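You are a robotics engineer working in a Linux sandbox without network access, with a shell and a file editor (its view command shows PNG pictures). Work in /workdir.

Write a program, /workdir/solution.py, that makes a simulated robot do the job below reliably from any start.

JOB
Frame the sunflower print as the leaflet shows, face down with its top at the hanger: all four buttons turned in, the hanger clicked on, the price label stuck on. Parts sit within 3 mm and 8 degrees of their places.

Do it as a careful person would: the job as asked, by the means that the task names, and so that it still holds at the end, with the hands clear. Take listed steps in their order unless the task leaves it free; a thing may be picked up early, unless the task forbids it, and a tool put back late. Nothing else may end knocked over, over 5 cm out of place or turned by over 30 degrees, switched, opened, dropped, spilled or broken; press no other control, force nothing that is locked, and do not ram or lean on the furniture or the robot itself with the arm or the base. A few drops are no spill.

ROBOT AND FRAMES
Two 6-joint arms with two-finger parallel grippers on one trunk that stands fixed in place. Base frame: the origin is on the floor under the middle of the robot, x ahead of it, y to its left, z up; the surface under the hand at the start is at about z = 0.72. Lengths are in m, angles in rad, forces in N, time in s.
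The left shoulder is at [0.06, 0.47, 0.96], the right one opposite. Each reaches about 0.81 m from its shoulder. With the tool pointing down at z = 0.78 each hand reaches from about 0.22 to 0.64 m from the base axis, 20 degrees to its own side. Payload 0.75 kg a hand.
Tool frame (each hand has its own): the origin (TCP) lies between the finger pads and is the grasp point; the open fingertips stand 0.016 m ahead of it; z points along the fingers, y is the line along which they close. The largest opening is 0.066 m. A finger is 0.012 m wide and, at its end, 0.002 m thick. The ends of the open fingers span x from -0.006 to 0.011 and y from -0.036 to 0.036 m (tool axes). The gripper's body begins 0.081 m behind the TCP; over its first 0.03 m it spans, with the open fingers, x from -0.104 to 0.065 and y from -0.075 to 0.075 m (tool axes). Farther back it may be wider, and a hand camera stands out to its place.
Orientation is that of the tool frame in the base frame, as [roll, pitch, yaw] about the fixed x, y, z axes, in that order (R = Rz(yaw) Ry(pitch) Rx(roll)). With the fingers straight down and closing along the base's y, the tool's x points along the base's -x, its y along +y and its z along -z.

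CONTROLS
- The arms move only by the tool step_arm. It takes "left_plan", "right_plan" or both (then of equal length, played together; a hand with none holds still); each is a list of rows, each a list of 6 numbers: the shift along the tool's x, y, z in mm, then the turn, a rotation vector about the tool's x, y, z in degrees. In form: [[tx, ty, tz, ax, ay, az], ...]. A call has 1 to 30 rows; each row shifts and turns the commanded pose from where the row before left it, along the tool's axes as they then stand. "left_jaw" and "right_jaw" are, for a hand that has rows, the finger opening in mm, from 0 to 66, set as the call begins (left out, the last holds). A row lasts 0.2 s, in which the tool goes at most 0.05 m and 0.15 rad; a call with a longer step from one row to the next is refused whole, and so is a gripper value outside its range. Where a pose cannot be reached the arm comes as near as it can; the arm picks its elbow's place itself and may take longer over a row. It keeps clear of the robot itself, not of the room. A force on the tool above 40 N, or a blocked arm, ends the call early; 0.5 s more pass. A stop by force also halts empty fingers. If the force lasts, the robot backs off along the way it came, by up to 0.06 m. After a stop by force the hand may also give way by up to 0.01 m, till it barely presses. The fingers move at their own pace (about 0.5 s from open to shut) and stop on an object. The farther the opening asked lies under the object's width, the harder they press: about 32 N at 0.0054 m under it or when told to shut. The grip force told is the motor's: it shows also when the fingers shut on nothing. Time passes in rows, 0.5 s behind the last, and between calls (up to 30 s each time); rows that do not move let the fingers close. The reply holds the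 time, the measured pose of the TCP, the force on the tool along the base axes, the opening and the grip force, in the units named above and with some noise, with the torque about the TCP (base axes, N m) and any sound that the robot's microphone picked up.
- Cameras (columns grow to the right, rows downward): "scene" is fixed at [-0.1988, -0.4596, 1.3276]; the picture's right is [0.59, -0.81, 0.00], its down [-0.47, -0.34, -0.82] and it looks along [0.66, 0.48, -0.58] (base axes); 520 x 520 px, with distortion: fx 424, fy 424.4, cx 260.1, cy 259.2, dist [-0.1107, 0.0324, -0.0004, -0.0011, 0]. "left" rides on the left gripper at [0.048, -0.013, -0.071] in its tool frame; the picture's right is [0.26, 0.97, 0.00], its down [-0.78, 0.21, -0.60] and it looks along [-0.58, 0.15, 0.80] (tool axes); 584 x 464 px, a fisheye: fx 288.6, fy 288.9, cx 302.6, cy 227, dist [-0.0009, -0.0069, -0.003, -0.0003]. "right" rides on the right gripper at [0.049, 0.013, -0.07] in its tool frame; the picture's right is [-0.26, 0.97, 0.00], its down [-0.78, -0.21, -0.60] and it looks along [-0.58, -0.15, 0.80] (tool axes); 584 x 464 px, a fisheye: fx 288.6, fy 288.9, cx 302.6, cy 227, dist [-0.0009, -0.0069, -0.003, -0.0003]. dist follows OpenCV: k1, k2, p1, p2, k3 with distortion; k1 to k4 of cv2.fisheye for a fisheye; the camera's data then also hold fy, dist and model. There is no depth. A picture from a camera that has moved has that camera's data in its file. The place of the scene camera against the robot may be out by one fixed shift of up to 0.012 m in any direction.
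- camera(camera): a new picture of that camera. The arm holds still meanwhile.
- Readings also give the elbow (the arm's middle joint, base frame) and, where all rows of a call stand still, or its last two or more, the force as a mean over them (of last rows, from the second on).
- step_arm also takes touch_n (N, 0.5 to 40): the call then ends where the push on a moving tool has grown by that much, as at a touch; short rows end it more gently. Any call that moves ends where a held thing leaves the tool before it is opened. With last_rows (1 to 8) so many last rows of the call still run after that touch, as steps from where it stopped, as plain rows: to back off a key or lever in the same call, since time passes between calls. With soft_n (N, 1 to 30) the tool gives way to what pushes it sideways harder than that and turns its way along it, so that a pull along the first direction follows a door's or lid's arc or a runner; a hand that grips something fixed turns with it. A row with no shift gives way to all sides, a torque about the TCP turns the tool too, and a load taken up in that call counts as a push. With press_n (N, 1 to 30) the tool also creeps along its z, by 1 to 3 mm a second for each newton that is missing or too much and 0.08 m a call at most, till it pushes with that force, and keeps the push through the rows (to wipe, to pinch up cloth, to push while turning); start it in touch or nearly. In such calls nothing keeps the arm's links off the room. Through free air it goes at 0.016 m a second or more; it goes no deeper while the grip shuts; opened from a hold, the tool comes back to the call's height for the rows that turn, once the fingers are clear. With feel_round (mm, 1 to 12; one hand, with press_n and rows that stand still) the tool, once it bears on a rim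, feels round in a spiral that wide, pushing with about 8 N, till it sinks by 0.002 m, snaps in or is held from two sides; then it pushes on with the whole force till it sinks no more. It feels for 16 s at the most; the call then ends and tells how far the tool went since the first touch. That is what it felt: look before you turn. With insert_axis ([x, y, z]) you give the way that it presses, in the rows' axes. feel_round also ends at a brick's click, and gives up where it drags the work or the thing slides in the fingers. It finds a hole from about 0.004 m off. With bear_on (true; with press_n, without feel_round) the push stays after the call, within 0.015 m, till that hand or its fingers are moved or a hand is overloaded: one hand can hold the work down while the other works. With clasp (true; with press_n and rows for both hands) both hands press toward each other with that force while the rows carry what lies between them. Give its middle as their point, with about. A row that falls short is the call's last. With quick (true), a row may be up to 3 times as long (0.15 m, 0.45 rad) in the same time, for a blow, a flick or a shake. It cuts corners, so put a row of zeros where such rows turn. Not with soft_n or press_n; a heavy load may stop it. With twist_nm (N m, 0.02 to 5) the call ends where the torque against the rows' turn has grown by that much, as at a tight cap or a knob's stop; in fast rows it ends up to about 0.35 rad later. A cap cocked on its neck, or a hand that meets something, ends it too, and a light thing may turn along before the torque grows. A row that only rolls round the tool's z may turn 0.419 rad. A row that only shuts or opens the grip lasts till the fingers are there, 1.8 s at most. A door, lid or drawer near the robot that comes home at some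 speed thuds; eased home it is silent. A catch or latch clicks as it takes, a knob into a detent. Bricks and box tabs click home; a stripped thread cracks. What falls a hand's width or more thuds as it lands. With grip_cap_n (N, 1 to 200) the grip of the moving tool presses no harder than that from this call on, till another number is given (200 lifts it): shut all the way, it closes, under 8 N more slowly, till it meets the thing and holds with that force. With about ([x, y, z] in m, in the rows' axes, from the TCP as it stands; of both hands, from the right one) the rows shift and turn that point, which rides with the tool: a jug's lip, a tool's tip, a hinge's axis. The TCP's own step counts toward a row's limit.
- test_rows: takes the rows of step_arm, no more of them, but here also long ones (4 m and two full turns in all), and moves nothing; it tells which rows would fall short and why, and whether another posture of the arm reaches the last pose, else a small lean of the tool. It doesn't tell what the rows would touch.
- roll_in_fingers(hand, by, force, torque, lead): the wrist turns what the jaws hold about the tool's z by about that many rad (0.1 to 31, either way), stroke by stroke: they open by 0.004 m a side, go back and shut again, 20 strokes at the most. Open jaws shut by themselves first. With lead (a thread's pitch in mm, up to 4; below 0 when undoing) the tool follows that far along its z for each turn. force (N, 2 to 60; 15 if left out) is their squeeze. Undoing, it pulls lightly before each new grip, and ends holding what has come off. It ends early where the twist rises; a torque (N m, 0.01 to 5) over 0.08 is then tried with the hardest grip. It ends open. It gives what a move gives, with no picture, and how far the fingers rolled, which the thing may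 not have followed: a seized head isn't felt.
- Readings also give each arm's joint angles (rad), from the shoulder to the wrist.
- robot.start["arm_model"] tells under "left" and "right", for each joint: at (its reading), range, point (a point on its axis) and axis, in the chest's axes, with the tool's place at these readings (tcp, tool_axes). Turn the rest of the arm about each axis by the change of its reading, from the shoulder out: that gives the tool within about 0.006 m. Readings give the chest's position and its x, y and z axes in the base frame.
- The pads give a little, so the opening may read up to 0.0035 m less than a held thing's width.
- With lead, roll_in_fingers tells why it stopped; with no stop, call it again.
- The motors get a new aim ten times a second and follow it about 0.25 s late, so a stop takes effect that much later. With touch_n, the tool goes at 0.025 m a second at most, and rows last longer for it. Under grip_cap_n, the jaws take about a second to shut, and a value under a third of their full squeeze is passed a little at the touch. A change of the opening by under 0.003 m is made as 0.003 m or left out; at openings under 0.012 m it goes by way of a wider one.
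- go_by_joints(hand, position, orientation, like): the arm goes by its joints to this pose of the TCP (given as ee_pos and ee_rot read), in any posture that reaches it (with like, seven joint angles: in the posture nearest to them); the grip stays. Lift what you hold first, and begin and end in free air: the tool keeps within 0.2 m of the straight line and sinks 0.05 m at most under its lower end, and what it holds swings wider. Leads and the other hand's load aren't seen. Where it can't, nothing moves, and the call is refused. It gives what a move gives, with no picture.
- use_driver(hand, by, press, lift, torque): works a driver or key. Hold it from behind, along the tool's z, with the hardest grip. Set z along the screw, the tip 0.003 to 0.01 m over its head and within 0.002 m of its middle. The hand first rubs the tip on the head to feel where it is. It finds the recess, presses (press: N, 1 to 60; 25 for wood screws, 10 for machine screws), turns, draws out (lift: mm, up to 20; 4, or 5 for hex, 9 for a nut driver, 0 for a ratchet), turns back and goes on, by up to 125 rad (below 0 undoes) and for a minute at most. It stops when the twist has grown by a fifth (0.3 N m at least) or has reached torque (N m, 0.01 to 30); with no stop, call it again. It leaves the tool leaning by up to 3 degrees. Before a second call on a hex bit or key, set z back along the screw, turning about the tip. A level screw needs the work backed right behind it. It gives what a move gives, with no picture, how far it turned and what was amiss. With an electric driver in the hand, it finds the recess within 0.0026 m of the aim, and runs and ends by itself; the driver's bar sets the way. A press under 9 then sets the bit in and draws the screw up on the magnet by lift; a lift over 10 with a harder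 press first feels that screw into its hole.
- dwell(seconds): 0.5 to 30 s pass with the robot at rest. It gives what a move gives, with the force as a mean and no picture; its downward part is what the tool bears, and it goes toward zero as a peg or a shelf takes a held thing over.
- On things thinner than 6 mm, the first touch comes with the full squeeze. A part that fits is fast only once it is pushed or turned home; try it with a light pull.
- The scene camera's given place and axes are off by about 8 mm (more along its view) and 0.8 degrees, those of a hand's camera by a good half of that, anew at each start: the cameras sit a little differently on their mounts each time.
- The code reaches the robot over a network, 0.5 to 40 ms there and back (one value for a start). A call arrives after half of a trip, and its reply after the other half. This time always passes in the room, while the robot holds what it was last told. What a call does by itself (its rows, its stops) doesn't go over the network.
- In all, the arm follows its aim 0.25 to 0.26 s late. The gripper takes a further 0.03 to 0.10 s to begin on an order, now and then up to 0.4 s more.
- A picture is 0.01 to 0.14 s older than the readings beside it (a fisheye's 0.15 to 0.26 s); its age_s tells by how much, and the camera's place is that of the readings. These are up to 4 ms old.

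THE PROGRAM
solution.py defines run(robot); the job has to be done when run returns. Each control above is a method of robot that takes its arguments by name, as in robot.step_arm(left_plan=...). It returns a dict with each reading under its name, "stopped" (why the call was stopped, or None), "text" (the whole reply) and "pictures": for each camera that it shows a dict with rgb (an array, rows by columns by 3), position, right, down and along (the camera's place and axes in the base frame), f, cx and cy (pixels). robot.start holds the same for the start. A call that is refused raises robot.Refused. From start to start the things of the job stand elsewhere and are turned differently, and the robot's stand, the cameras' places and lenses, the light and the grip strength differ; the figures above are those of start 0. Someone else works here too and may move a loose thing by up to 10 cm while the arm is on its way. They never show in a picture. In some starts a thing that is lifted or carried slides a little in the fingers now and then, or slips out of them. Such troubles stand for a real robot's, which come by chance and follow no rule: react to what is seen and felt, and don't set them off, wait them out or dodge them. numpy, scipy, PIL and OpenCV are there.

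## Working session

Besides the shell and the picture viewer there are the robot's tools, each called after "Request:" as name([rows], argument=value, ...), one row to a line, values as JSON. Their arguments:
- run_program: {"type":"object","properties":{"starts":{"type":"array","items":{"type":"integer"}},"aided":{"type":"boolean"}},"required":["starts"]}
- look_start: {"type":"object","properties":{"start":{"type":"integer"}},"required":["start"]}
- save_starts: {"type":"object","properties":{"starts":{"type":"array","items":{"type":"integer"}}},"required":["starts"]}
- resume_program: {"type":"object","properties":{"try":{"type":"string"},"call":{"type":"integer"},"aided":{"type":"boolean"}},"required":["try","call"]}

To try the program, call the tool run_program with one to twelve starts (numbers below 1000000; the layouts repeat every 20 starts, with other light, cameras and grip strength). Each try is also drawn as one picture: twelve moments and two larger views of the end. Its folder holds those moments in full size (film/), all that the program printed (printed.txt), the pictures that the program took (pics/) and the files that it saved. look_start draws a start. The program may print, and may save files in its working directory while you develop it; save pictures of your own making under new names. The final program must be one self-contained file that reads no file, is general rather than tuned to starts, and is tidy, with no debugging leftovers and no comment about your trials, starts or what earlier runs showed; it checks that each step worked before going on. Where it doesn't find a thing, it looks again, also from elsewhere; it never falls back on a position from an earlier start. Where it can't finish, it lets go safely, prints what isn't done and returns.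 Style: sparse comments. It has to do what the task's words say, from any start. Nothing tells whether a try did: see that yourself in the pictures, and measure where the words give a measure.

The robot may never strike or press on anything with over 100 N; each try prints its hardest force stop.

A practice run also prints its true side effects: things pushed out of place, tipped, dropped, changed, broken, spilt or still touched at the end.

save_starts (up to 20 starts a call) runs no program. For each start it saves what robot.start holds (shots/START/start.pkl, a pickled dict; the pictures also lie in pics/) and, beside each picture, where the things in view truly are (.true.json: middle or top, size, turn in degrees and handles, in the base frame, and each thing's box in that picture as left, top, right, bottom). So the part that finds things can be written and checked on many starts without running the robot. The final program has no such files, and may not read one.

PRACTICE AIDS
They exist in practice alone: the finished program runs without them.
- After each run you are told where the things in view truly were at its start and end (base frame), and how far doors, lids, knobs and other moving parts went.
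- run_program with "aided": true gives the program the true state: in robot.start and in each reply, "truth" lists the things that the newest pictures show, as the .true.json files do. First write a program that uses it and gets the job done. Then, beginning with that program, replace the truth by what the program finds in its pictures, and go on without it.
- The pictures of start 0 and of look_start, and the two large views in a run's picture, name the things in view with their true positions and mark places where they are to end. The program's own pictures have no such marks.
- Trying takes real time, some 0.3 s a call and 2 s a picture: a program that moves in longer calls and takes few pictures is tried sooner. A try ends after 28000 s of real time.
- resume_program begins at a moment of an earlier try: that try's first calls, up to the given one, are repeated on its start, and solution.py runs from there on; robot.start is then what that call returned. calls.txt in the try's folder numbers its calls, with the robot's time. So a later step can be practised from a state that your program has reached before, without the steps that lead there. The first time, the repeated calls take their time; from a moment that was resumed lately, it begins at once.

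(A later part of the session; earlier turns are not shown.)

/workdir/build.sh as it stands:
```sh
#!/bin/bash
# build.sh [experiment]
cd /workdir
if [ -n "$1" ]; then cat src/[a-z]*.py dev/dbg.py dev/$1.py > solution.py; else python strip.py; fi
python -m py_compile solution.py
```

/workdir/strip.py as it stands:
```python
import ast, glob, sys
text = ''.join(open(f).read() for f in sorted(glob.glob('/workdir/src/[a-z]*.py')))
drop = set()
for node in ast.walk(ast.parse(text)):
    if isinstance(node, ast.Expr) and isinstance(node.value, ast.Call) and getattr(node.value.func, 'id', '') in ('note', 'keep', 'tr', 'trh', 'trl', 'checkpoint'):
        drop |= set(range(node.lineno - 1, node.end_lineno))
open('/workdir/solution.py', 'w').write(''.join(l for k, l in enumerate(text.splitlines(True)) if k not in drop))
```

View /workdir/v/a.png

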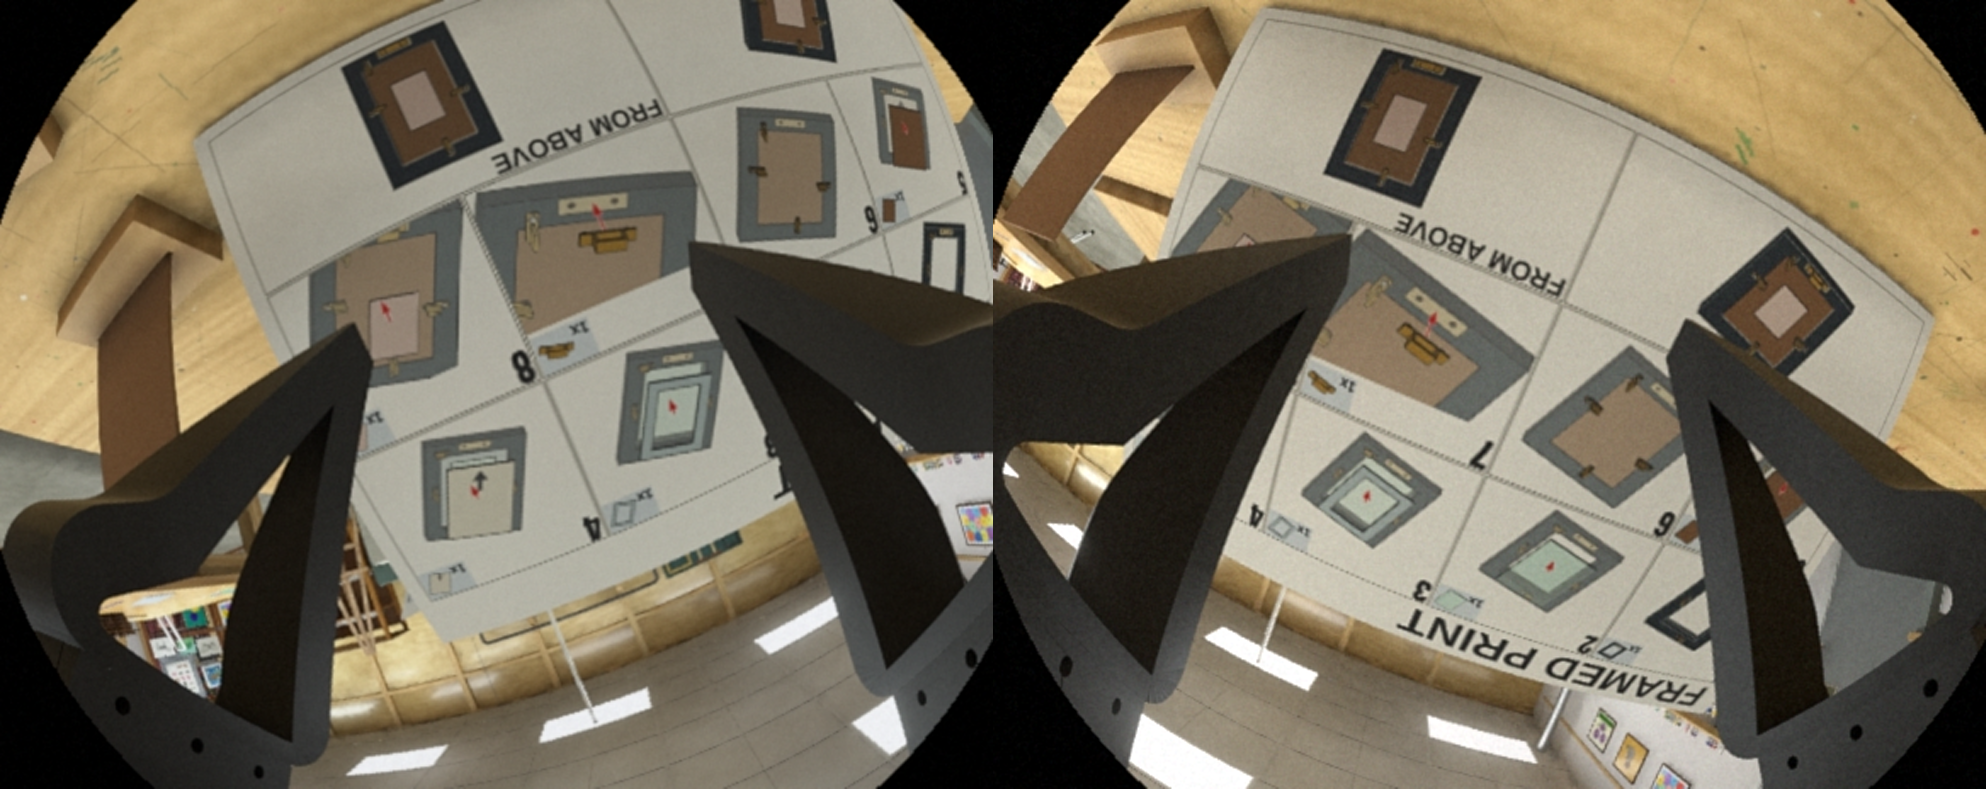

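Request:
run_program(starts=[272,273,274,275,276,277,278,279,280,281])

```text
start 272: the program ran to its end; ended at 1104 s after 528 calls; force stops 0; side effects: none; picture: runs/121_start272/film.png
truly, at the start (base frame, m): picture frame middle [0.444, 0.016, 0.728], turned -47.0 degrees; glass pane middle [0.43, 0.39, 0.802], turned -81.0 degrees; window mat middle [0.538, -0.258, 0.802], turned -101.0 degrees; sunflower print middle [0.586, 0.358, 0.802], turned -74.0 degrees; backing board middle [0.673, -0.203, 0.802], turned -65.0 degrees; price label middle [0.324, -0.27, 0.795], turned -100.0 degrees; picture hanger middle [0.344, 0.17, 0.725], turned -170.0 degrees; left turn button middle [0.404, 0.062, 0.741], turned to 0.0 degrees (shut 0.0, open 90.0); bottom turn button middle [0.493, 0.089, 0.741], turned to 0.0 degrees (shut 0.0, open 90.0); right turn button middle [0.483, -0.03, 0.741], turned to 0.0 degrees (shut 0.0, open 90.0); label feeder middle [0.368, -0.278, 0.757], turned -100.0 degrees; top turn button middle [0.416, -0.08, 0.741], turned to 0.0 degrees (shut 0.0, open 90.0); hanger block middle [0.34, 0.34, 0.729], turned -90.0 degrees; sheet holder middle [0.536, -0.258, 0.731], turned -101.0 degrees; sheet holder middle [0.431, 0.391, 0.731], turned -81.0 degrees
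truly, at the end (base frame, m): picture frame middle [0.491, -0.005, 0.728], turned -86.0 degrees; backing board middle [0.491, -0.004, 0.733], turned -86.0 degrees; price label middle [0.489, -0.005, 0.735], turned -86.0 degrees; picture hanger middle [0.4, -0.012, 0.738], turned 94.0 degrees; label feeder middle [0.368, -0.278, 0.757], turned -100.0 degrees; hanger block middle [0.34, 0.34, 0.729], turned -90.0 degrees; sheet holder middle [0.43, 0.391, 0.731], turned -80.0 degrees; sheet holder middle [0.519, -0.265, 0.731], turned -93.0 degrees; sheet holder middle [0.59, 0.359, 0.731], turned -75.0 degrees; top turn button middle [0.419, -0.053, 0.741], turned to 90.0 degrees (shut 0.0, open 90.0); right turn button middle [0.483, -0.057, 0.741], turned to 90.0 degrees (shut 0.0, open 90.0)
truly, parts that move: left turn button turns from 0 (shut) to 90 (open) degrees: 0 at the start, 0 to 90 on the way, 90 at the end; bottom turn button turns from 0 (shut) to 90 (open) degrees: 0 at the start, 0 to 90 on the way, 90 at the end; right turn button turns from 0 (shut) to 90 (open) degrees: 0 at the start, 0 to 90 on the way, 90 at the end; top turn button turns from 0 (shut) to 90 (open) degrees: 0 at the start, 0 to 90 on the way, 90 at the end
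The print is framed.

start 273: the program ran to its end; ended at 1243 s after 618 calls; force stops 0; side effects: none; picture: runs/121_start273/film.png
truly, at the start (base frame, m): picture frame middle [0.389, -0.052, 0.728], turned -92.0 degrees; glass pane middle [0.464, 0.325, 0.802], turned -95.0 degrees; window mat middle [0.522, -0.262, 0.802], turned -108.0 degrees; sunflower print middle [0.587, 0.413, 0.802], turned -66.0 degrees; backing board middle [0.68, -0.269, 0.802], turned -79.0 degrees; price label middle [0.297, -0.309, 0.795], turned -60.0 degrees; picture hanger middle [0.408, 0.113, 0.725], turned -156.0 degrees; label feeder middle [0.337, -0.286, 0.757], turned -60.0 degrees; left turn button middle [0.393, 0.009, 0.741], turned to 0.0 degrees (shut 0.0, open 90.0); right turn button middle [0.385, -0.112, 0.741], turned to 0.0 degrees (shut 0.0, open 90.0); top turn button middle [0.301, -0.101, 0.741], turned to 0.0 degrees (shut 0.0, open 90.0); bottom turn button middle [0.475, -0.035, 0.741], turned to 0.0 degrees (shut 0.0, open 90.0); sheet holder middle [0.521, -0.261, 0.731], turned -108.0 degrees; hanger block middle [0.34, 0.34, 0.729], turned -90.0 degrees; sheet holder middle [0.466, 0.325, 0.731], turned -95.0 degrees; framing leaflet middle [0.725, 0.045, 0.853], turned -90.0 degrees
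truly, at the end (base frame, m): picture frame middle [0.48, -0.007, 0.728], turned -90.0 degrees; sunflower print middle [0.48, -0.006, 0.731], turned -90.0 degrees; backing board middle [0.481, -0.006, 0.733], turned -90.0 degrees; price label middle [0.482, -0.007, 0.735], turned -90.0 degrees; picture hanger middle [0.389, -0.006, 0.738], turned 90.0 degrees; label feeder middle [0.337, -0.286, 0.757], turned -60.0 degrees; hanger block middle [0.34, 0.34, 0.729], turned -90.0 degrees; sheet holder middle [0.466, 0.325, 0.731], turned -96.0 degrees; sheet holder middle [0.519, -0.261, 0.731], turned -109.0 degrees; sheet holder middle [0.587, 0.414, 0.731], turned -66.0 degrees; top turn button middle [0.404, -0.049, 0.741], turned to 90.0 degrees (shut 0.0, open 90.0); right turn button middle [0.468, -0.058, 0.741], turned to 90.0 degrees (shut 0.0, open 90.0)
truly, parts that move: left turn button turns from 0 (shut) to 90 (open) degrees: 0 at the start, 0 to 90 on the way, 90 at the end; right turn button turns from 0 (shut) to 90 (open) degrees: 0 at the start, 0 to 90 on the way, 90 at the end; top turn button turns from 0 (shut) to 90 (open) degrees: 0 at the start, 0 to 90 on the way, 90 at the end; bottom turn button turns from 0 (shut) to 90 (open) degrees: 0 at the start, 0 to 90 on the way, 90 at the end
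The print is framed.

start 274: the program ran to its end; ended at 812 s after 296 calls; force stops 0; side effects: none; picture: runs/121_start274/film.png
truly, at the start (base frame, m): picture frame middle [0.465, 0.079, 0.728], turned -122.0 degrees; glass pane middle [0.513, 0.316, 0.802], turned -81.0 degrees; window mat middle [0.535, -0.262, 0.802], turned -93.0 degrees; sunflower print middle [0.685, 0.36, 0.802], turned -79.0 degrees; backing board middle [0.716, -0.259, 0.802], turned -103.0 degrees; price label middle [0.35, -0.265, 0.795], turned -121.0 degrees; picture hanger middle [0.334, 0.242, 0.725], turned 89.0 degrees; label feeder middle [0.389, -0.288, 0.757], turned -121.0 degrees; sheet holder middle [0.533, -0.262, 0.731], turned -93.0 degrees; top turn button middle [0.365, 0.081, 0.741], turned to 0.0 degrees (shut 0.0, open 90.0); right turn button middle [0.431, 0.029, 0.741], turned to 0.0 degrees (shut 0.0, open 90.0); left turn button middle [0.499, 0.13, 0.741], turned to 0.0 degrees (shut 0.0, open 90.0); hanger block middle [0.39, 0.34, 0.729], turned -90.0 degrees; bottom turn button middle [0.548, 0.051, 0.741], turned to 0.0 degrees (shut 0.0, open 90.0); sheet holder middle [0.515, 0.317, 0.731], turned -81.0 degrees; sheet holder middle [0.716, -0.259, 0.731], turned -103.0 degrees
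truly, at the end (base frame, m): picture frame middle [0.409, -0.001, 0.728], turned -87.0 degrees; window mat middle [0.409, -0.002, 0.729], turned -87.0 degrees; sunflower print middle [0.408, -0.001, 0.731], turned -88.0 degrees; backing board middle [0.393, -0.001, 0.742], turned -88.0 degrees; price label middle [0.35, -0.265, 0.795], turned -121.0 degrees; picture hanger middle [0.334, 0.242, 0.725], turned 89.0 degrees; label feeder middle [0.389, -0.288, 0.757], turned -121.0 degrees; hanger block middle [0.39, 0.34, 0.729], turned -90.0 degrees; sheet holder middle [0.514, 0.316, 0.731], turned -81.0 degrees; sheet holder middle [0.533, -0.262, 0.731], turned -94.0 degrees; top turn button middle [0.325, -0.057, 0.741], turned to 0.0 degrees (shut 0.0, open 90.0); right turn button middle [0.409, -0.062, 0.741], turned to 0.0 degrees (shut 0.0, open 90.0); left turn button middle [0.408, 0.06, 0.741], turned to 0.0 degrees (shut 0.0, open 90.0); sheet holder middle [0.631, -0.239, 0.731], turned -104.0 degrees; sheet holder middle [0.66, 0.355, 0.731], turned -79.0 degrees
truly, parts that move: top turn button turns from 0 (shut) to 90 (open) degrees: 0 at the start, 0 to 0 on the way, 0 at the end; right turn button turns from 0 (shut) to 90 (open) degrees: 0 at the start, 0 to 0 on the way, 0 at the end; left turn button turns from 0 (shut) to 90 (open) degrees: 0 at the start, 0 to 0 on the way, 0 at the end; bottom turn button turns from 0 (shut) to 90 (open) degrees: 0 at the start, 0 to 0 on the way, 0 at the end
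Trying again, since the backing board is not seen in the hand.
Trying again, since the backing board is not seen in the hand.
Trying again, since the backing board is not seen in the hand.
Stopped, since the backing board is not seen in the hand. Not done: laying in the backing board, tidying up, turning in the bottom button, turning in the top button, turning in the right button, turning in the left button, clicking on the hanger, sticking on the label, the last check.

start 275: the program ran to its end; ended at 2018 s after 798 calls; force stops 0; side effects: none; picture: runs/121_start275/film.png
truly, at the start (base frame, m): picture frame middle [0.494, 0.07, 0.728], turned -51.0 degrees; glass pane middle [0.469, 0.365, 0.802], turned -91.0 degrees; window mat middle [0.546, -0.289, 0.802], turned -70.0 degrees; sunflower print middle [0.574, 0.339, 0.802], turned -86.0 degrees; backing board middle [0.68, -0.171, 0.802], turned -59.0 degrees; price label middle [0.326, -0.27, 0.795], turned -111.0 degrees; picture hanger middle [0.322, 0.352, 0.725], turned 114.0 degrees; left turn button middle [0.458, 0.119, 0.741], turned to 0.0 degrees (shut 0.0, open 90.0); bottom turn button middle [0.549, 0.14, 0.741], turned to 0.0 degrees (shut 0.0, open 90.0); top turn button middle [0.46, -0.024, 0.741], turned to 0.0 degrees (shut 0.0, open 90.0); right turn button middle [0.531, 0.022, 0.741], turned to 0.0 degrees (shut 0.0, open 90.0); hanger block middle [0.39, 0.34, 0.729], turned -90.0 degrees; sheet holder middle [0.47, 0.365, 0.731], turned -91.0 degrees; sheet holder middle [0.576, 0.339, 0.731], turned -86.0 degrees
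truly, at the end (base frame, m): picture frame middle [0.407, -0.011, 0.728], turned -92.0 degrees; sunflower print middle [0.408, -0.01, 0.731], turned -92.0 degrees; backing board middle [0.422, -0.014, 0.742], turned -94.0 degrees; price label middle [0.326, -0.27, 0.795], turned -111.0 degrees; picture hanger middle [0.322, 0.352, 0.725], turned 114.0 degrees; label feeder middle [0.368, -0.286, 0.757], turned -111.0 degrees; hanger block middle [0.39, 0.34, 0.729], turned -90.0 degrees; sheet holder middle [0.471, 0.365, 0.731], turned -91.0 degrees; sheet holder middle [0.542, -0.291, 0.731], turned -69.0 degrees; sheet holder middle [0.577, 0.339, 0.731], turned -86.0 degrees; top turn button middle [0.32, -0.06, 0.741], turned to 0.0 degrees (shut 0.0, open 90.0); right turn button middle [0.403, -0.071, 0.741], turned to 0.0 degrees (shut 0.0, open 90.0); sheet holder middle [0.593, -0.224, 0.731], turned -58.0 degrees; left turn button middle [0.411, 0.05, 0.741], turned to 0.0 degrees (shut 0.0, open 90.0)
truly, parts that move: left turn button turns from 0 (shut) to 90 (open) degrees: 0 at the start, 0 to 0 on the way, 0 at the end; bottom turn button turns from 0 (shut) to 90 (open) degrees: 0 at the start, 0 to 0 on the way, -0 at the end; top turn button turns from 0 (shut) to 90 (open) degrees: 0 at the start, 0 to 0 on the way, 0 at the end; right turn button turns from 0 (shut) to 90 (open) degrees: 0 at the start, 0 to 0 on the way, 0 at the end
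Trying again, since the backing board did not sink into the frame.
Trying again, since the backing board did not sink into the frame.
Trying again, since the backing board did not sink into the frame.
Stopped, since the backing board did not sink into the frame. Not done: laying in the backing board, tidying up, turning in the bottom button, turning in the top button, turning in the right button, turning in the left button, clicking on the hanger, sticking on the label, the last check.

start 276: the program ran to its end; ended at 1169 s after 521 calls; force stops 0; side effects: none; picture: runs/121_start276/film.png
truly, at the start (base frame, m): picture frame middle [0.399, -0.058, 0.728], turned -90.0 degrees; glass pane middle [0.465, 0.305, 0.802], turned -79.0 degrees; window mat middle [0.481, -0.313, 0.802], turned -97.0 degrees; sunflower print middle [0.579, 0.359, 0.802], turned -87.0 degrees; backing board middle [0.613, -0.279, 0.802], turned -55.0 degrees; price label middle [0.294, -0.341, 0.795], turned -66.0 degrees; picture hanger middle [0.383, 0.19, 0.725], turned 18.0 degrees; label feeder middle [0.335, -0.322, 0.757], turned -66.0 degrees; left turn button middle [0.401, 0.002, 0.741], turned to 0.0 degrees (shut 0.0, open 90.0); sheet holder middle [0.479, -0.312, 0.731], turned -97.0 degrees; top turn button middle [0.313, -0.11, 0.741], turned to 0.0 degrees (shut 0.0, open 90.0); bottom turn button middle [0.485, -0.039, 0.741], turned to 0.0 degrees (shut 0.0, open 90.0); right turn button middle [0.396, -0.119, 0.741], turned to 0.0 degrees (shut 0.0, open 90.0); sheet holder middle [0.613, -0.279, 0.731], turned -55.0 degrees; hanger block middle [0.34, 0.29, 0.729], turned -90.0 degrees; sheet holder middle [0.467, 0.305, 0.731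], turned -79.0 degrees
truly, at the end (base frame, m): picture frame middle [0.473, -0.007, 0.728], turned -90.0 degrees; sunflower print middle [0.473, -0.007, 0.731], turned -90.0 degrees; backing board middle [0.474, -0.007, 0.733], turned -89.0 degrees; price label middle [0.474, -0.007, 0.735], turned -90.0 degrees; picture hanger middle [0.382, -0.008, 0.738], turned 90.0 degrees; label feeder middle [0.335, -0.322, 0.757], turned -66.0 degrees; hanger block middle [0.34, 0.29, 0.729], turned -90.0 degrees; sheet holder middle [0.466, 0.305, 0.731], turned -79.0 degrees; sheet holder middle [0.479, -0.313, 0.731], turned -97.0 degrees; sheet holder middle [0.581, 0.359, 0.731], turned -87.0 degrees; sheet holder middle [0.612, -0.28, 0.731], turned -55.0 degrees; top turn button middle [0.398, -0.05, 0.741], turned to 90.0 degrees (shut 0.0, open 90.0); right turn button middle [0.462, -0.058, 0.741], turned to 90.0 degrees (shut 0.0, open 90.0)
truly, parts that move: left turn button turns from 0 (shut) to 90 (open) degrees: 0 at the start, 0 to 90 on the way, 90 at the end; top turn button turns from 0 (shut) to 90 (open) degrees: 0 at the start, 0 to 90 on the way, 90 at the end; bottom turn button turns from 0 (shut) to 90 (open) degrees: 0 at the start, 0 to 90 on the way, 90 at the end; right turn button turns from 0 (shut) to 90 (open) degrees: 0 at the start, 0 to 90 on the way, 90 at the end
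Trying again, since the frame is no longer where it was.
The print is framed.

start 277: the program ran to its end; ended at 1109 s after 480 calls; force stops 0; side effects: none; picture: runs/121_start277/film.png
truly, at the start (base frame, m): picture frame middle [0.445, -0.052, 0.728], turned -66.0 degrees; glass pane middle [0.446, 0.35, 0.802], turned -121.0 degrees; window mat middle [0.444, -0.316, 0.802], turned -61.0 degrees; sunflower print middle [0.565, 0.314, 0.802], turned -87.0 degrees; backing board middle [0.661, -0.25, 0.802], turned -117.0 degrees; price label middle [0.249, -0.332, 0.795], turned -90.0 degrees; picture hanger middle [0.399, 0.235, 0.725], turned 56.0 degrees; sheet holder middle [0.442, -0.317, 0.731], turned -61.0 degrees; label feeder middle [0.294, -0.332, 0.757], turned -90.0 degrees; left turn button middle [0.422, 0.004, 0.741], turned to 0.0 degrees (shut 0.0, open 90.0); top turn button middle [0.389, -0.135, 0.741], turned to 0.0 degrees (shut 0.0, open 90.0); bottom turn button middle [0.515, 0.002, 0.741], turned to 0.0 degrees (shut 0.0, open 90.0); right turn button middle [0.468, -0.108, 0.741], turned to 0.0 degrees (shut 0.0, open 90.0); sheet holder middle [0.661, -0.25, 0.731], turned -117.0 degrees; hanger block middle [0.34, 0.29, 0.729], turned -90.0 degrees; sheet holder middle [0.447, 0.349, 0.731], turned -121.0 degrees
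truly, at the end (base frame, m): picture frame middle [0.478, -0.004, 0.728], turned -89.0 degrees; sunflower print middle [0.478, -0.003, 0.731], turned -89.0 degrees; backing board middle [0.478, -0.003, 0.733], turned -89.0 degrees; price label middle [0.477, -0.001, 0.735], turned -89.0 degrees; picture hanger middle [0.387, -0.005, 0.738], turned 91.0 degrees; label feeder middle [0.294, -0.332, 0.757], turned -90.0 degrees; hanger block middle [0.34, 0.29, 0.729], turned -90.0 degrees; sheet holder middle [0.447, 0.349, 0.731], turned -121.0 degrees; sheet holder middle [0.44, -0.318, 0.731], turned -62.0 degrees; sheet holder middle [0.566, 0.314, 0.731], turned -87.0 degrees; top turn button middle [0.403, -0.047, 0.741], turned to 90.0 degrees (shut 0.0, open 90.0); right turn button middle [0.467, -0.055, 0.741], turned to 90.0 degrees (shut 0.0, open 90.0)
truly, parts that move: left turn button turns from 0 (shut) to 90 (open) degrees: 0 at the start, 0 to 90 on the way, 90 at the end; top turn button turns from 0 (shut) to 90 (open) degrees: 0 at the start, 0 to 90 on the way, 90 at the end; bottom turn button turns from 0 (shut) to 90 (open) degrees: 0 at the start, 0 to 90 on the way, 90 at the end; right turn button turns from 0 (shut) to 90 (open) degrees: 0 at the start, 0 to 90 on the way, 90 at the end
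The print is framed.

start 278: the program ran to its end; ended at 699 s after 281 calls; force stops 0; side effects: none; picture: runs/121_start278/film.png
truly, at the start (base frame, m): picture frame middle [0.441, -0.001, 0.728], turned -81.0 degrees; glass pane middle [0.418, 0.304, 0.802], turned -90.0 degrees; window mat middle [0.503, -0.298, 0.802], turned -102.0 degrees; sunflower print middle [0.54, 0.337, 0.802], turned -98.0 degrees; backing board middle [0.609, -0.335, 0.802], turned -85.0 degrees; price label middle [0.313, -0.345, 0.795], turned -106.0 degrees; picture hanger middle [0.282, 0.314, 0.725], turned -15.0 degrees; left turn button middle [0.434, 0.059, 0.741], turned to 0.0 degrees (shut 0.0, open 90.0); label feeder middle [0.357, -0.358, 0.757], turned -106.0 degrees; top turn button middle [0.364, -0.066, 0.741], turned to 0.0 degrees (shut 0.0, open 90.0); sheet holder middle [0.502, -0.298, 0.731], turned -102.0 degrees; hanger block middle [0.34, 0.29, 0.729], turned -90.0 degrees; bottom turn button middle [0.522, 0.031, 0.741], turned to 0.0 degrees (shut 0.0, open 90.0); right turn button middle [0.448, -0.062, 0.741], turned to 0.0 degrees (shut 0.0, open 90.0); sheet holder middle [0.419, 0.304, 0.731], turned -90.0 degrees; sheet holder middle [0.609, -0.335, 0.731], turned -85.0 degrees
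truly, at the end (base frame, m): picture frame middle [0.44, 0.003, 0.728], turned -95.0 degrees; window mat middle [0.441, 0.002, 0.729], turned -95.0 degrees; backing board middle [0.44, 0.002, 0.733], turned -95.0 degrees; price label middle [0.313, -0.345, 0.795], turned -106.0 degrees; picture hanger middle [0.282, 0.314, 0.725], turned -15.0 degrees; label feeder middle [0.357, -0.358, 0.757], turned -106.0 degrees; hanger block middle [0.34, 0.29, 0.729], turned -90.0 degrees; sheet holder middle [0.418, 0.304, 0.731], turned -93.0 degrees; sheet holder middle [0.5, -0.298, 0.731], turned -102.0 degrees; sheet holder middle [0.541, 0.337, 0.731], turned -98.0 degrees; sheet holder middle [0.607, -0.335, 0.731], turned -85.0 degrees; top turn button middle [0.35, -0.042, 0.741], turned to 0.0 degrees (shut 0.0, open 90.0); right turn button middle [0.433, -0.058, 0.741], turned to 0.0 degrees (shut 0.0, open 90.0); left turn button middle [0.447, 0.063, 0.741], turned to 0.0 degrees (shut 0.0, open 90.0)
truly, parts that move: left turn button turns from 0 (shut) to 90 (open) degrees: 0 at the start, 0 to 0 on the way, 0 at the end; top turn button turns from 0 (shut) to 90 (open) degrees: 0 at the start, 0 to 0 on the way, 0 at the end; bottom turn button turns from 0 (shut) to 90 (open) degrees: 0 at the start, 0 to 0 on the way, 0 at the end; right turn button turns from 0 (shut) to 90 (open) degrees: 0 at the start, 0 to 0 on the way, 0 at the end
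Trying again, since the frame is no longer where it was.
Trying again, since the frame is no longer where it was.
Trying again, since the frame is no longer where it was.
Stopped, since the frame is no longer where it was. Not done: turning in the bottom button, turning in the top button, turning in the right button, turning in the left button, clicking on the hanger, sticking on the label, the last check.

start 279: the program ran to its end; ended at 1052 s after 479 calls; force stops 0; side effects: none; picture: runs/121_start279/film.png
truly, at the start (base frame, m): picture frame middle [0.454, -0.065, 0.728], turned -101.0 degrees; glass pane middle [0.437, 0.348, 0.802], turned -107.0 degrees; window mat middle [0.535, -0.314, 0.802], turned -99.0 degrees; sunflower print middle [0.557, 0.366, 0.802], turned -102.0 degrees; backing board middle [0.67, -0.32, 0.802], turned -128.0 degrees; price label middle [0.264, -0.357, 0.795], turned -92.0 degrees; picture hanger middle [0.375, 0.193, 0.725], turned -47.0 degrees; label feeder middle [0.31, -0.359, 0.757], turned -92.0 degrees; sheet holder middle [0.533, -0.314, 0.731], turned -99.0 degrees; top turn button middle [0.359, -0.099, 0.741], turned to 0.0 degrees (shut 0.0, open 90.0); right turn button middle [0.44, -0.124, 0.741], turned to 0.0 degrees (shut 0.0, open 90.0); left turn button middle [0.468, -0.006, 0.741], turned to 0.0 degrees (shut 0.0, open 90.0); sheet holder middle [0.67, -0.32, 0.731], turned -128.0 degrees; bottom turn button middle [0.542, -0.063, 0.741], turned to 0.0 degrees (shut 0.0, open 90.0); hanger block middle [0.34, 0.29, 0.729], turned -90.0 degrees
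truly, at the end (base frame, m): picture frame middle [0.475, -0.002, 0.728], turned -88.0 degrees; backing board middle [0.475, -0.002, 0.733], turned -88.0 degrees; price label middle [0.474, 0.0, 0.735], turned -88.0 degrees; picture hanger middle [0.383, -0.005, 0.738], turned 92.0 degrees; label feeder middle [0.31, -0.359, 0.757], turned -92.0 degrees; hanger block middle [0.34, 0.29, 0.729], turned -90.0 degrees; sheet holder middle [0.438, 0.347, 0.731], turned -107.0 degrees; sheet holder middle [0.533, -0.314, 0.731], turned -98.0 degrees; sheet holder middle [0.559, 0.365, 0.731], turned -102.0 degrees; top turn button middle [0.4, -0.046, 0.741], turned to 90.0 degrees (shut 0.0, open 90.0); right turn button middle [0.464, -0.053, 0.741], turned to 90.0 degrees (shut 0.0, open 90.0)
truly, parts that move: top turn button turns from 0 (shut) to 90 (open) degrees: 0 at the start, 0 to 90 on the way, 90 at the end; right turn button turns from 0 (shut) to 90 (open) degrees: 0 at the start, 0 to 90 on the way, 90 at the end; left turn button turns from 0 (shut) to 90 (open) degrees: 0 at the start, 0 to 90 on the way, 90 at the end; bottom turn button turns from 0 (shut) to 90 (open) degrees: 0 at the start, 0 to 90 on the way, 90 at the end
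The print is framed.

start 280: the program ran to its end; ended at 1221 s after 612 calls; force stops 0; side effects: none; picture: runs/121_start280/film.png
truly, at the start (base frame, m): picture frame middle [0.453, -0.057, 0.728], turned -94.0 degrees; glass pane middle [0.439, 0.305, 0.802], turned -77.0 degrees; window mat middle [0.488, -0.243, 0.802], turned -73.0 degrees; sunflower print middle [0.637, 0.324, 0.802], turned -94.0 degrees; backing board middle [0.593, -0.299, 0.802], turned -93.0 degrees; price label middle [0.278, -0.319, 0.795], turned -69.0 degrees; picture hanger middle [0.364, 0.143, 0.725], turned 173.0 degrees; label feeder middle [0.32, -0.303, 0.757], turned -69.0 degrees; sheet holder middle [0.486, -0.244, 0.731], turned -73.0 degrees; right turn button middle [0.447, -0.117, 0.741], turned to 0.0 degrees (shut 0.0, open 90.0); top turn button middle [0.364, -0.103, 0.741], turned to 0.0 degrees (shut 0.0, open 90.0); sheet holder middle [0.593, -0.299, 0.731], turned -93.0 degrees; left turn button middle [0.459, 0.003, 0.741], turned to 0.0 degrees (shut 0.0, open 90.0); hanger block middle [0.34, 0.29, 0.729], turned -90.0 degrees; bottom turn button middle [0.539, -0.043, 0.741], turned to 0.0 degrees (shut 0.0, open 90.0); sheet holder middle [0.44, 0.305, 0.731], turned -77.0 degrees
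truly, at the end (base frame, m): picture frame middle [0.481, -0.008, 0.728], turned -90.0 degrees; backing board middle [0.481, -0.008, 0.733], turned -90.0 degrees; price label middle [0.48, -0.009, 0.735], turned -90.0 degrees; picture hanger middle [0.389, -0.007, 0.738], turned 90.0 degrees; label feeder middle [0.32, -0.303, 0.757], turned -69.0 degrees; hanger block middle [0.34, 0.29, 0.729], turned -90.0 degrees; sheet holder middle [0.44, 0.305, 0.731], turned -77.0 degrees; sheet holder middle [0.484, -0.244, 0.731], turned -74.0 degrees; sheet holder middle [0.593, -0.299, 0.731], turned -94.0 degrees; top turn button middle [0.405, -0.05, 0.741], turned to 90.0 degrees (shut 0.0, open 90.0); sheet holder middle [0.638, 0.324, 0.731], turned -93.0 degrees; right turn button middle [0.469, -0.059, 0.741], turned to 90.0 degrees (shut 0.0, open 90.0)
truly, parts that move: right turn button turns from 0 (shut) to 90 (open) degrees: 0 at the start, 0 to 90 on the way, 90 at the end; top turn button turns from 0 (shut) to 90 (open) degrees: 0 at the start, 0 to 90 on the way, 90 at the end; left turn button turns from 0 (shut) to 90 (open) degrees: 0 at the start, 0 to 90 on the way, 90 at the end; bottom turn button turns from 0 (shut) to 90 (open) degrees: 0 at the start, 0 to 90 on the way, 90 at the end
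The print is framed.

start 281: the program ran to its end; ended at 1095 s after 531 calls; force stops 0; side effects: none; picture: runs/121_start281/film.png
truly, at the start (base frame, m): picture frame middle [0.363, -0.024, 0.728], turned -47.0 degrees; glass pane middle [0.394, 0.352, 0.802], turned -73.0 degrees; window mat middle [0.442, -0.27, 0.802], turned -90.0 degrees; sunflower print middle [0.517, 0.416, 0.802], turned -87.0 degrees; backing board middle [0.527, -0.321, 0.802], turned -94.0 degrees; price label middle [0.26, -0.308, 0.795], turned -59.0 degrees; picture hanger middle [0.308, 0.223, 0.725], turned 50.0 degrees; left turn button middle [0.323, 0.022, 0.741], turned to 0.0 degrees (shut 0.0, open 90.0); bottom turn button middle [0.413, 0.049, 0.741], turned to 0.0 degrees (shut 0.0, open 90.0); right turn button middle [0.403, -0.07, 0.741], turned to 0.0 degrees (shut 0.0, open 90.0); sheet holder middle [0.527, -0.321, 0.731], turned -94.0 degrees; sheet holder middle [0.44, -0.27, 0.731], turned -90.0 degrees; top turn button middle [0.336, -0.12, 0.741], turned to 0.0 degrees (shut 0.0, open 90.0); label feeder middle [0.299, -0.285, 0.757], turned -59.0 degrees; hanger block middle [0.29, 0.34, 0.729], turned -90.0 degrees; sheet holder middle [0.395, 0.353, 0.731], turned -73.0 degrees
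truly, at the end (base frame, m): picture frame middle [0.485, -0.001, 0.728], turned -86.0 degrees; backing board middle [0.485, 0.0, 0.733], turned -86.0 degrees; price label middle [0.483, 0.0, 0.735], turned -86.0 degrees; picture hanger middle [0.394, -0.007, 0.738], turned 94.0 degrees; label feeder middle [0.299, -0.285, 0.757], turned -59.0 degrees; hanger block middle [0.29, 0.34, 0.729], turned -90.0 degrees; sheet holder middle [0.394, 0.352, 0.731], turned -73.0 degrees; sheet holder middle [0.439, -0.27, 0.731], turned -91.0 degrees; sheet holder middle [0.517, 0.416, 0.731], turned -87.0 degrees; sheet holder middle [0.525, -0.321, 0.731], turned -94.0 degrees; top turn button middle [0.413, -0.048, 0.741], turned to 90.0 degrees (shut 0.0, open 90.0); right turn button middle [0.477, -0.052, 0.741], turned to 90.0 degrees (shut 0.0, open 90.0)
truly, parts that move: left turn button turns from 0 (shut) to 90 (open) degrees: 0 at the start, 0 to 90 on the way, 90 at the end; bottom turn button turns from 0 (shut) to 90 (open) degrees: 0 at the start, 0 to 90 on the way, 90 at the end; right turn button turns from 0 (shut) to 90 (open) degrees: 0 at the start, 0 to 90 on the way, 90 at the end; top turn button turns from 0 (shut) to 90 (open) degrees: 0 at the start, 0 to 90 on the way, 90 at the end
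The print is framed.
```

```bash
cd /workdir && ls runs/120_start270/pics/*.png | xargs -n1 basename | tr '\n' ' '
```

```text
000_left.png 000_right.png 000_scene.png 006_left.png 009_left.png 012_left.png 015_left.png 018_left.png 022_left.png 025_left.png 028_left.png 032_right.png 035_right.png 040_right.png 043_right.png 046_right.png 049_right.png 052_right.png 055_right.png 060_right.png 072_right.png 078_left.png 091_left.png 092_right.png 103_left.png 104_right.png 107_left.png 108_right.png 111_left.png 112_right.png 120_left.png 121_right.png 126_right.png 140_right.png 141_left.png 146_right.png 147_left.png 154_right.png 155_left.png 158_right.png 159_left.png 167_right.png 168_left.png 171_left.png 182_left.png 183_right.png 193_left.png 194_right.png 200_left.png 201_right.png 203_left.png 204_right.png 213_left.png 214_right.png 218_right.png 233_right.png 234_left.png 239_right.png 240_left.png 243_right.png 244_left.png 246_right.png 247_left.png 257_right.png 258_left.png 262_left.png 276_left.png 280_right.png 293_right.png 298_right.png 304_left.png 309_right.png 324_right.png 327_left.png 341_left.png 346_left.png 353_left.png 356_left.png 358_left.png 362_left.png 381_left.png 384_left.png 385_right.png 398_left.png 399_right.png 410_left.png 411_right.png 422_left.png 423_right.png 427_left.png 428_right.png 433_right.png 443_right.png 445_right.png 454_right.png 469_right.png 473_right.png 474_left.png 475_left.png 478_left.png 485_left.png 488_left.png 492_left.png 495_right.png 545_right.png 548_left.png 551_right.png 
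```

```bash
cd /workdir && ./build.sh full && for s in 274 275 278; do echo $s; ls runs/121_start$s/pics/*.png | xargs -n1 basename | sed 's/.png//' | tail -n +58 | tr '\n' ' '; echo; done
```

```text
274
244_right 245_left 249_right 250_left 253_right 254_left 256_right 257_left 266_left 271_right 272_left 283_right 284_left 294_right 295_left 297_right 298_left 307_left 313_right 314_left 323_left 328_right 329_left 
275
248_right 249_left 252_right 253_left 261_right 262_left 264_right 265_left 273_right 274_left 293_right 294_left 314_right 315_left 332_right 333_left 350_right 351_left 370_right 371_left 390_right 391_left 410_right 411_left 420_left 428_right 429_left 448_right 449_left 468_right 469_left 484_right 485_left 504_right 505_left 524_right 525_left 544_right 545_left 557_right 558_left 568_left 575_right 576_left 595_right 596_left 614_right 615_left 634_right 635_left 653_right 654_left 668_right 669_left 687_right 688_left 707_right 708_left 717_left 725_right 726_left 742_right 743_left 762_right 763_left 781_right 782_left 801_right 802_left 816_right 817_left 835_right 836_left 852_right 853_left 
278
245_right 246_left 257_right 258_left 260_right 261_left 271_right 272_left 276_left 284_left 291_left 299_left 307_left 314_left 322_left 
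```

Request:
run_program(starts=[274,275,278], aided=true)

```text
start 274: the program ran to its end; ended at 1137 s after 497 calls; force stops 0; side effects: none; picture: runs/122_start274/film.png
truly, at the start (base frame, m): picture frame middle [0.465, 0.079, 0.728], turned -122.0 degrees; glass pane middle [0.513, 0.316, 0.802], turned -81.0 degrees; window mat middle [0.535, -0.262, 0.802], turned -93.0 degrees; sunflower print middle [0.685, 0.36, 0.802], turned -79.0 degrees; backing board middle [0.716, -0.259, 0.802], turned -103.0 degrees; price label middle [0.35, -0.265, 0.795], turned -121.0 degrees; picture hanger middle [0.334, 0.242, 0.725], turned 89.0 degrees; label feeder middle [0.389, -0.288, 0.757], turned -121.0 degrees; sheet holder middle [0.533, -0.262, 0.731], turned -93.0 degrees; top turn button middle [0.365, 0.081, 0.741], turned to 0.0 degrees (shut 0.0, open 90.0); right turn button middle [0.431, 0.029, 0.741], turned to 0.0 degrees (shut 0.0, open 90.0); left turn button middle [0.499, 0.13, 0.741], turned to 0.0 degrees (shut 0.0, open 90.0); hanger block middle [0.39, 0.34, 0.729], turned -90.0 degrees; bottom turn button middle [0.548, 0.051, 0.741], turned to 0.0 degrees (shut 0.0, open 90.0); sheet holder middle [0.515, 0.317, 0.731], turned -81.0 degrees; sheet holder middle [0.716, -0.259, 0.731], turned -103.0 degrees
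truly, at the end (base frame, m): picture frame middle [0.475, -0.003, 0.728], turned -91.0 degrees; backing board middle [0.475, -0.002, 0.733], turned -91.0 degrees; price label middle [0.474, -0.002, 0.735], turned -91.0 degrees; picture hanger middle [0.384, -0.002, 0.738], turned 89.0 degrees; label feeder middle [0.389, -0.288, 0.757], turned -121.0 degrees; hanger block middle [0.391, 0.34, 0.729], turned -90.0 degrees; sheet holder middle [0.514, 0.317, 0.731], turned -81.0 degrees; sheet holder middle [0.532, -0.262, 0.731], turned -93.0 degrees; top turn button middle [0.399, -0.044, 0.741], turned to 90.0 degrees (shut 0.0, open 90.0); right turn button middle [0.463, -0.053, 0.741], turned to 90.0 degrees (shut 0.0, open 90.0); sheet holder middle [0.661, 0.354, 0.731], turned -79.0 degrees
truly, parts that move: top turn button turns from 0 (shut) to 90 (open) degrees: 0 at the start, 0 to 90 on the way, 90 at the end; right turn button turns from 0 (shut) to 90 (open) degrees: 0 at the start, 0 to 90 on the way, 90 at the end; left turn button turns from 0 (shut) to 90 (open) degrees: 0 at the start, 0 to 90 on the way, 90 at the end; bottom turn button turns from 0 (shut) to 90 (open) degrees: 0 at the start, 0 to 90 on the way, 90 at the end
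The print is framed.

start 275: the program ran to its end; ended at 753 s after 277 calls; force stops 0; side effects: none; picture: runs/122_start275/film.png
truly, at the start (base frame, m): picture frame middle [0.494, 0.07, 0.728], turned -51.0 degrees; glass pane middle [0.469, 0.365, 0.802], turned -91.0 degrees; window mat middle [0.546, -0.289, 0.802], turned -70.0 degrees; sunflower print middle [0.574, 0.339, 0.802], turned -86.0 degrees; backing board middle [0.68, -0.171, 0.802], turned -59.0 degrees; price label middle [0.326, -0.27, 0.795], turned -111.0 degrees; picture hanger middle [0.322, 0.352, 0.725], turned 114.0 degrees; left turn button middle [0.458, 0.119, 0.741], turned to 0.0 degrees (shut 0.0, open 90.0); bottom turn button middle [0.549, 0.14, 0.741], turned to 0.0 degrees (shut 0.0, open 90.0); top turn button middle [0.46, -0.024, 0.741], turned to 0.0 degrees (shut 0.0, open 90.0); right turn button middle [0.531, 0.022, 0.741], turned to 0.0 degrees (shut 0.0, open 90.0); hanger block middle [0.39, 0.34, 0.729], turned -90.0 degrees; sheet holder middle [0.47, 0.365, 0.731], turned -91.0 degrees; sheet holder middle [0.576, 0.339, 0.731], turned -86.0 degrees
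truly, at the end (base frame, m): picture frame middle [0.42, -0.003, 0.728], turned -91.0 degrees; sunflower print middle [0.42, -0.002, 0.731], turned -91.0 degrees; backing board middle [0.398, -0.002, 0.742], turned -91.0 degrees; price label middle [0.326, -0.27, 0.795], turned -111.0 degrees; picture hanger middle [0.322, 0.352, 0.725], turned 114.0 degrees; label feeder middle [0.368, -0.286, 0.757], turned -111.0 degrees; hanger block middle [0.39, 0.34, 0.729], turned -90.0 degrees; sheet holder middle [0.47, 0.365, 0.731], turned -91.0 degrees; sheet holder middle [0.543, -0.291, 0.731], turned -69.0 degrees; sheet holder middle [0.578, 0.339, 0.731], turned -86.0 degrees; top turn button middle [0.334, -0.053, 0.741], turned to 0.0 degrees (shut 0.0, open 90.0); right turn button middle [0.417, -0.063, 0.741], turned to 0.0 degrees (shut 0.0, open 90.0); left turn button middle [0.424, 0.058, 0.741], turned to 0.0 degrees (shut 0.0, open 90.0); sheet holder middle [0.593, -0.222, 0.731], turned -58.0 degrees
truly, parts that move: left turn button turns from 0 (shut) to 90 (open) degrees: 0 at the start, 0 to 0 on the way, 0 at the end; bottom turn button turns from 0 (shut) to 90 (open) degrees: 0 at the start, 0 to 0 on the way, 0 at the end; top turn button turns from 0 (shut) to 90 (open) degrees: 0 at the start, 0 to 0 on the way, 0 at the end; right turn button turns from 0 (shut) to 90 (open) degrees: 0 at the start, 0 to 0 on the way, 0 at the end
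Trying again, since the backing board is not seen in the hand.
Trying again, since the backing board is not seen in the hand.
Trying again, since the backing board is not seen in the hand.
Stopped, since the backing board is not seen in the hand. Not done: laying in the backing board, tidying up, turning in the bottom button, turning in the top button, turning in the right button, turning in the left button, clicking on the hanger, sticking on the label, the last check.

start 278: the program ran to its end; ended at 1368 s after 620 calls; force stops 0; side effects: none; picture: runs/122_start278/film.png
truly, at the start (base frame, m): picture frame middle [0.441, -0.001, 0.728], turned -81.0 degrees; glass pane middle [0.418, 0.304, 0.802], turned -90.0 degrees; window mat middle [0.503, -0.298, 0.802], turned -102.0 degrees; sunflower print middle [0.54, 0.337, 0.802], turned -98.0 degrees; backing board middle [0.609, -0.335, 0.802], turned -85.0 degrees; price label middle [0.313, -0.345, 0.795], turned -106.0 degrees; picture hanger middle [0.282, 0.314, 0.725], turned -15.0 degrees; left turn button middle [0.434, 0.059, 0.741], turned to 0.0 degrees (shut 0.0, open 90.0); label feeder middle [0.357, -0.358, 0.757], turned -106.0 degrees; top turn button middle [0.364, -0.066, 0.741], turned to 0.0 degrees (shut 0.0, open 90.0); sheet holder middle [0.502, -0.298, 0.731], turned -102.0 degrees; hanger block middle [0.34, 0.29, 0.729], turned -90.0 degrees; bottom turn button middle [0.522, 0.031, 0.741], turned to 0.0 degrees (shut 0.0, open 90.0); right turn button middle [0.448, -0.062, 0.741], turned to 0.0 degrees (shut 0.0, open 90.0); sheet holder middle [0.419, 0.304, 0.731], turned -90.0 degrees; sheet holder middle [0.609, -0.335, 0.731], turned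 -85.0 degrees
truly, at the end (base frame, m): picture frame middle [0.486, 0.004, 0.728], turned -90.0 degrees; backing board middle [0.486, 0.004, 0.733], turned -90.0 degrees; price label middle [0.486, 0.004, 0.735], turned -90.0 degrees; picture hanger middle [0.395, 0.004, 0.738], turned 90.0 degrees; label feeder middle [0.357, -0.358, 0.757], turned -106.0 degrees; hanger block middle [0.344, 0.288, 0.729], turned -91.0 degrees; sheet holder middle [0.419, 0.304, 0.731], turned -90.0 degrees; sheet holder middle [0.499, -0.298, 0.731], turned -102.0 degrees; sheet holder middle [0.542, 0.337, 0.731], turned -98.0 degrees; sheet holder middle [0.607, -0.335, 0.731], turned -85.0 degrees; top turn button middle [0.411, -0.038, 0.741], turned to 90.0 degrees (shut 0.0, open 90.0); right turn button middle [0.474, -0.047, 0.741], turned to 90.0 degrees (shut 0.0, open 90.0)
truly, parts that move: left turn button turns from 0 (shut) to 90 (open) degrees: 0 at the start, 0 to 90 on the way, 90 at the end; top turn button turns from 0 (shut) to 90 (open) degrees: 0 at the start, 0 to 90 on the way, 90 at the end; bottom turn button turns from 0 (shut) to 90 (open) degrees: 0 at the start, 0 to 90 on the way, 90 at the end; right turn button turns from 0 (shut) to 90 (open) degrees: 0 at the start, 0 to 90 on the way, 90 at the end
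The print is framed.
```

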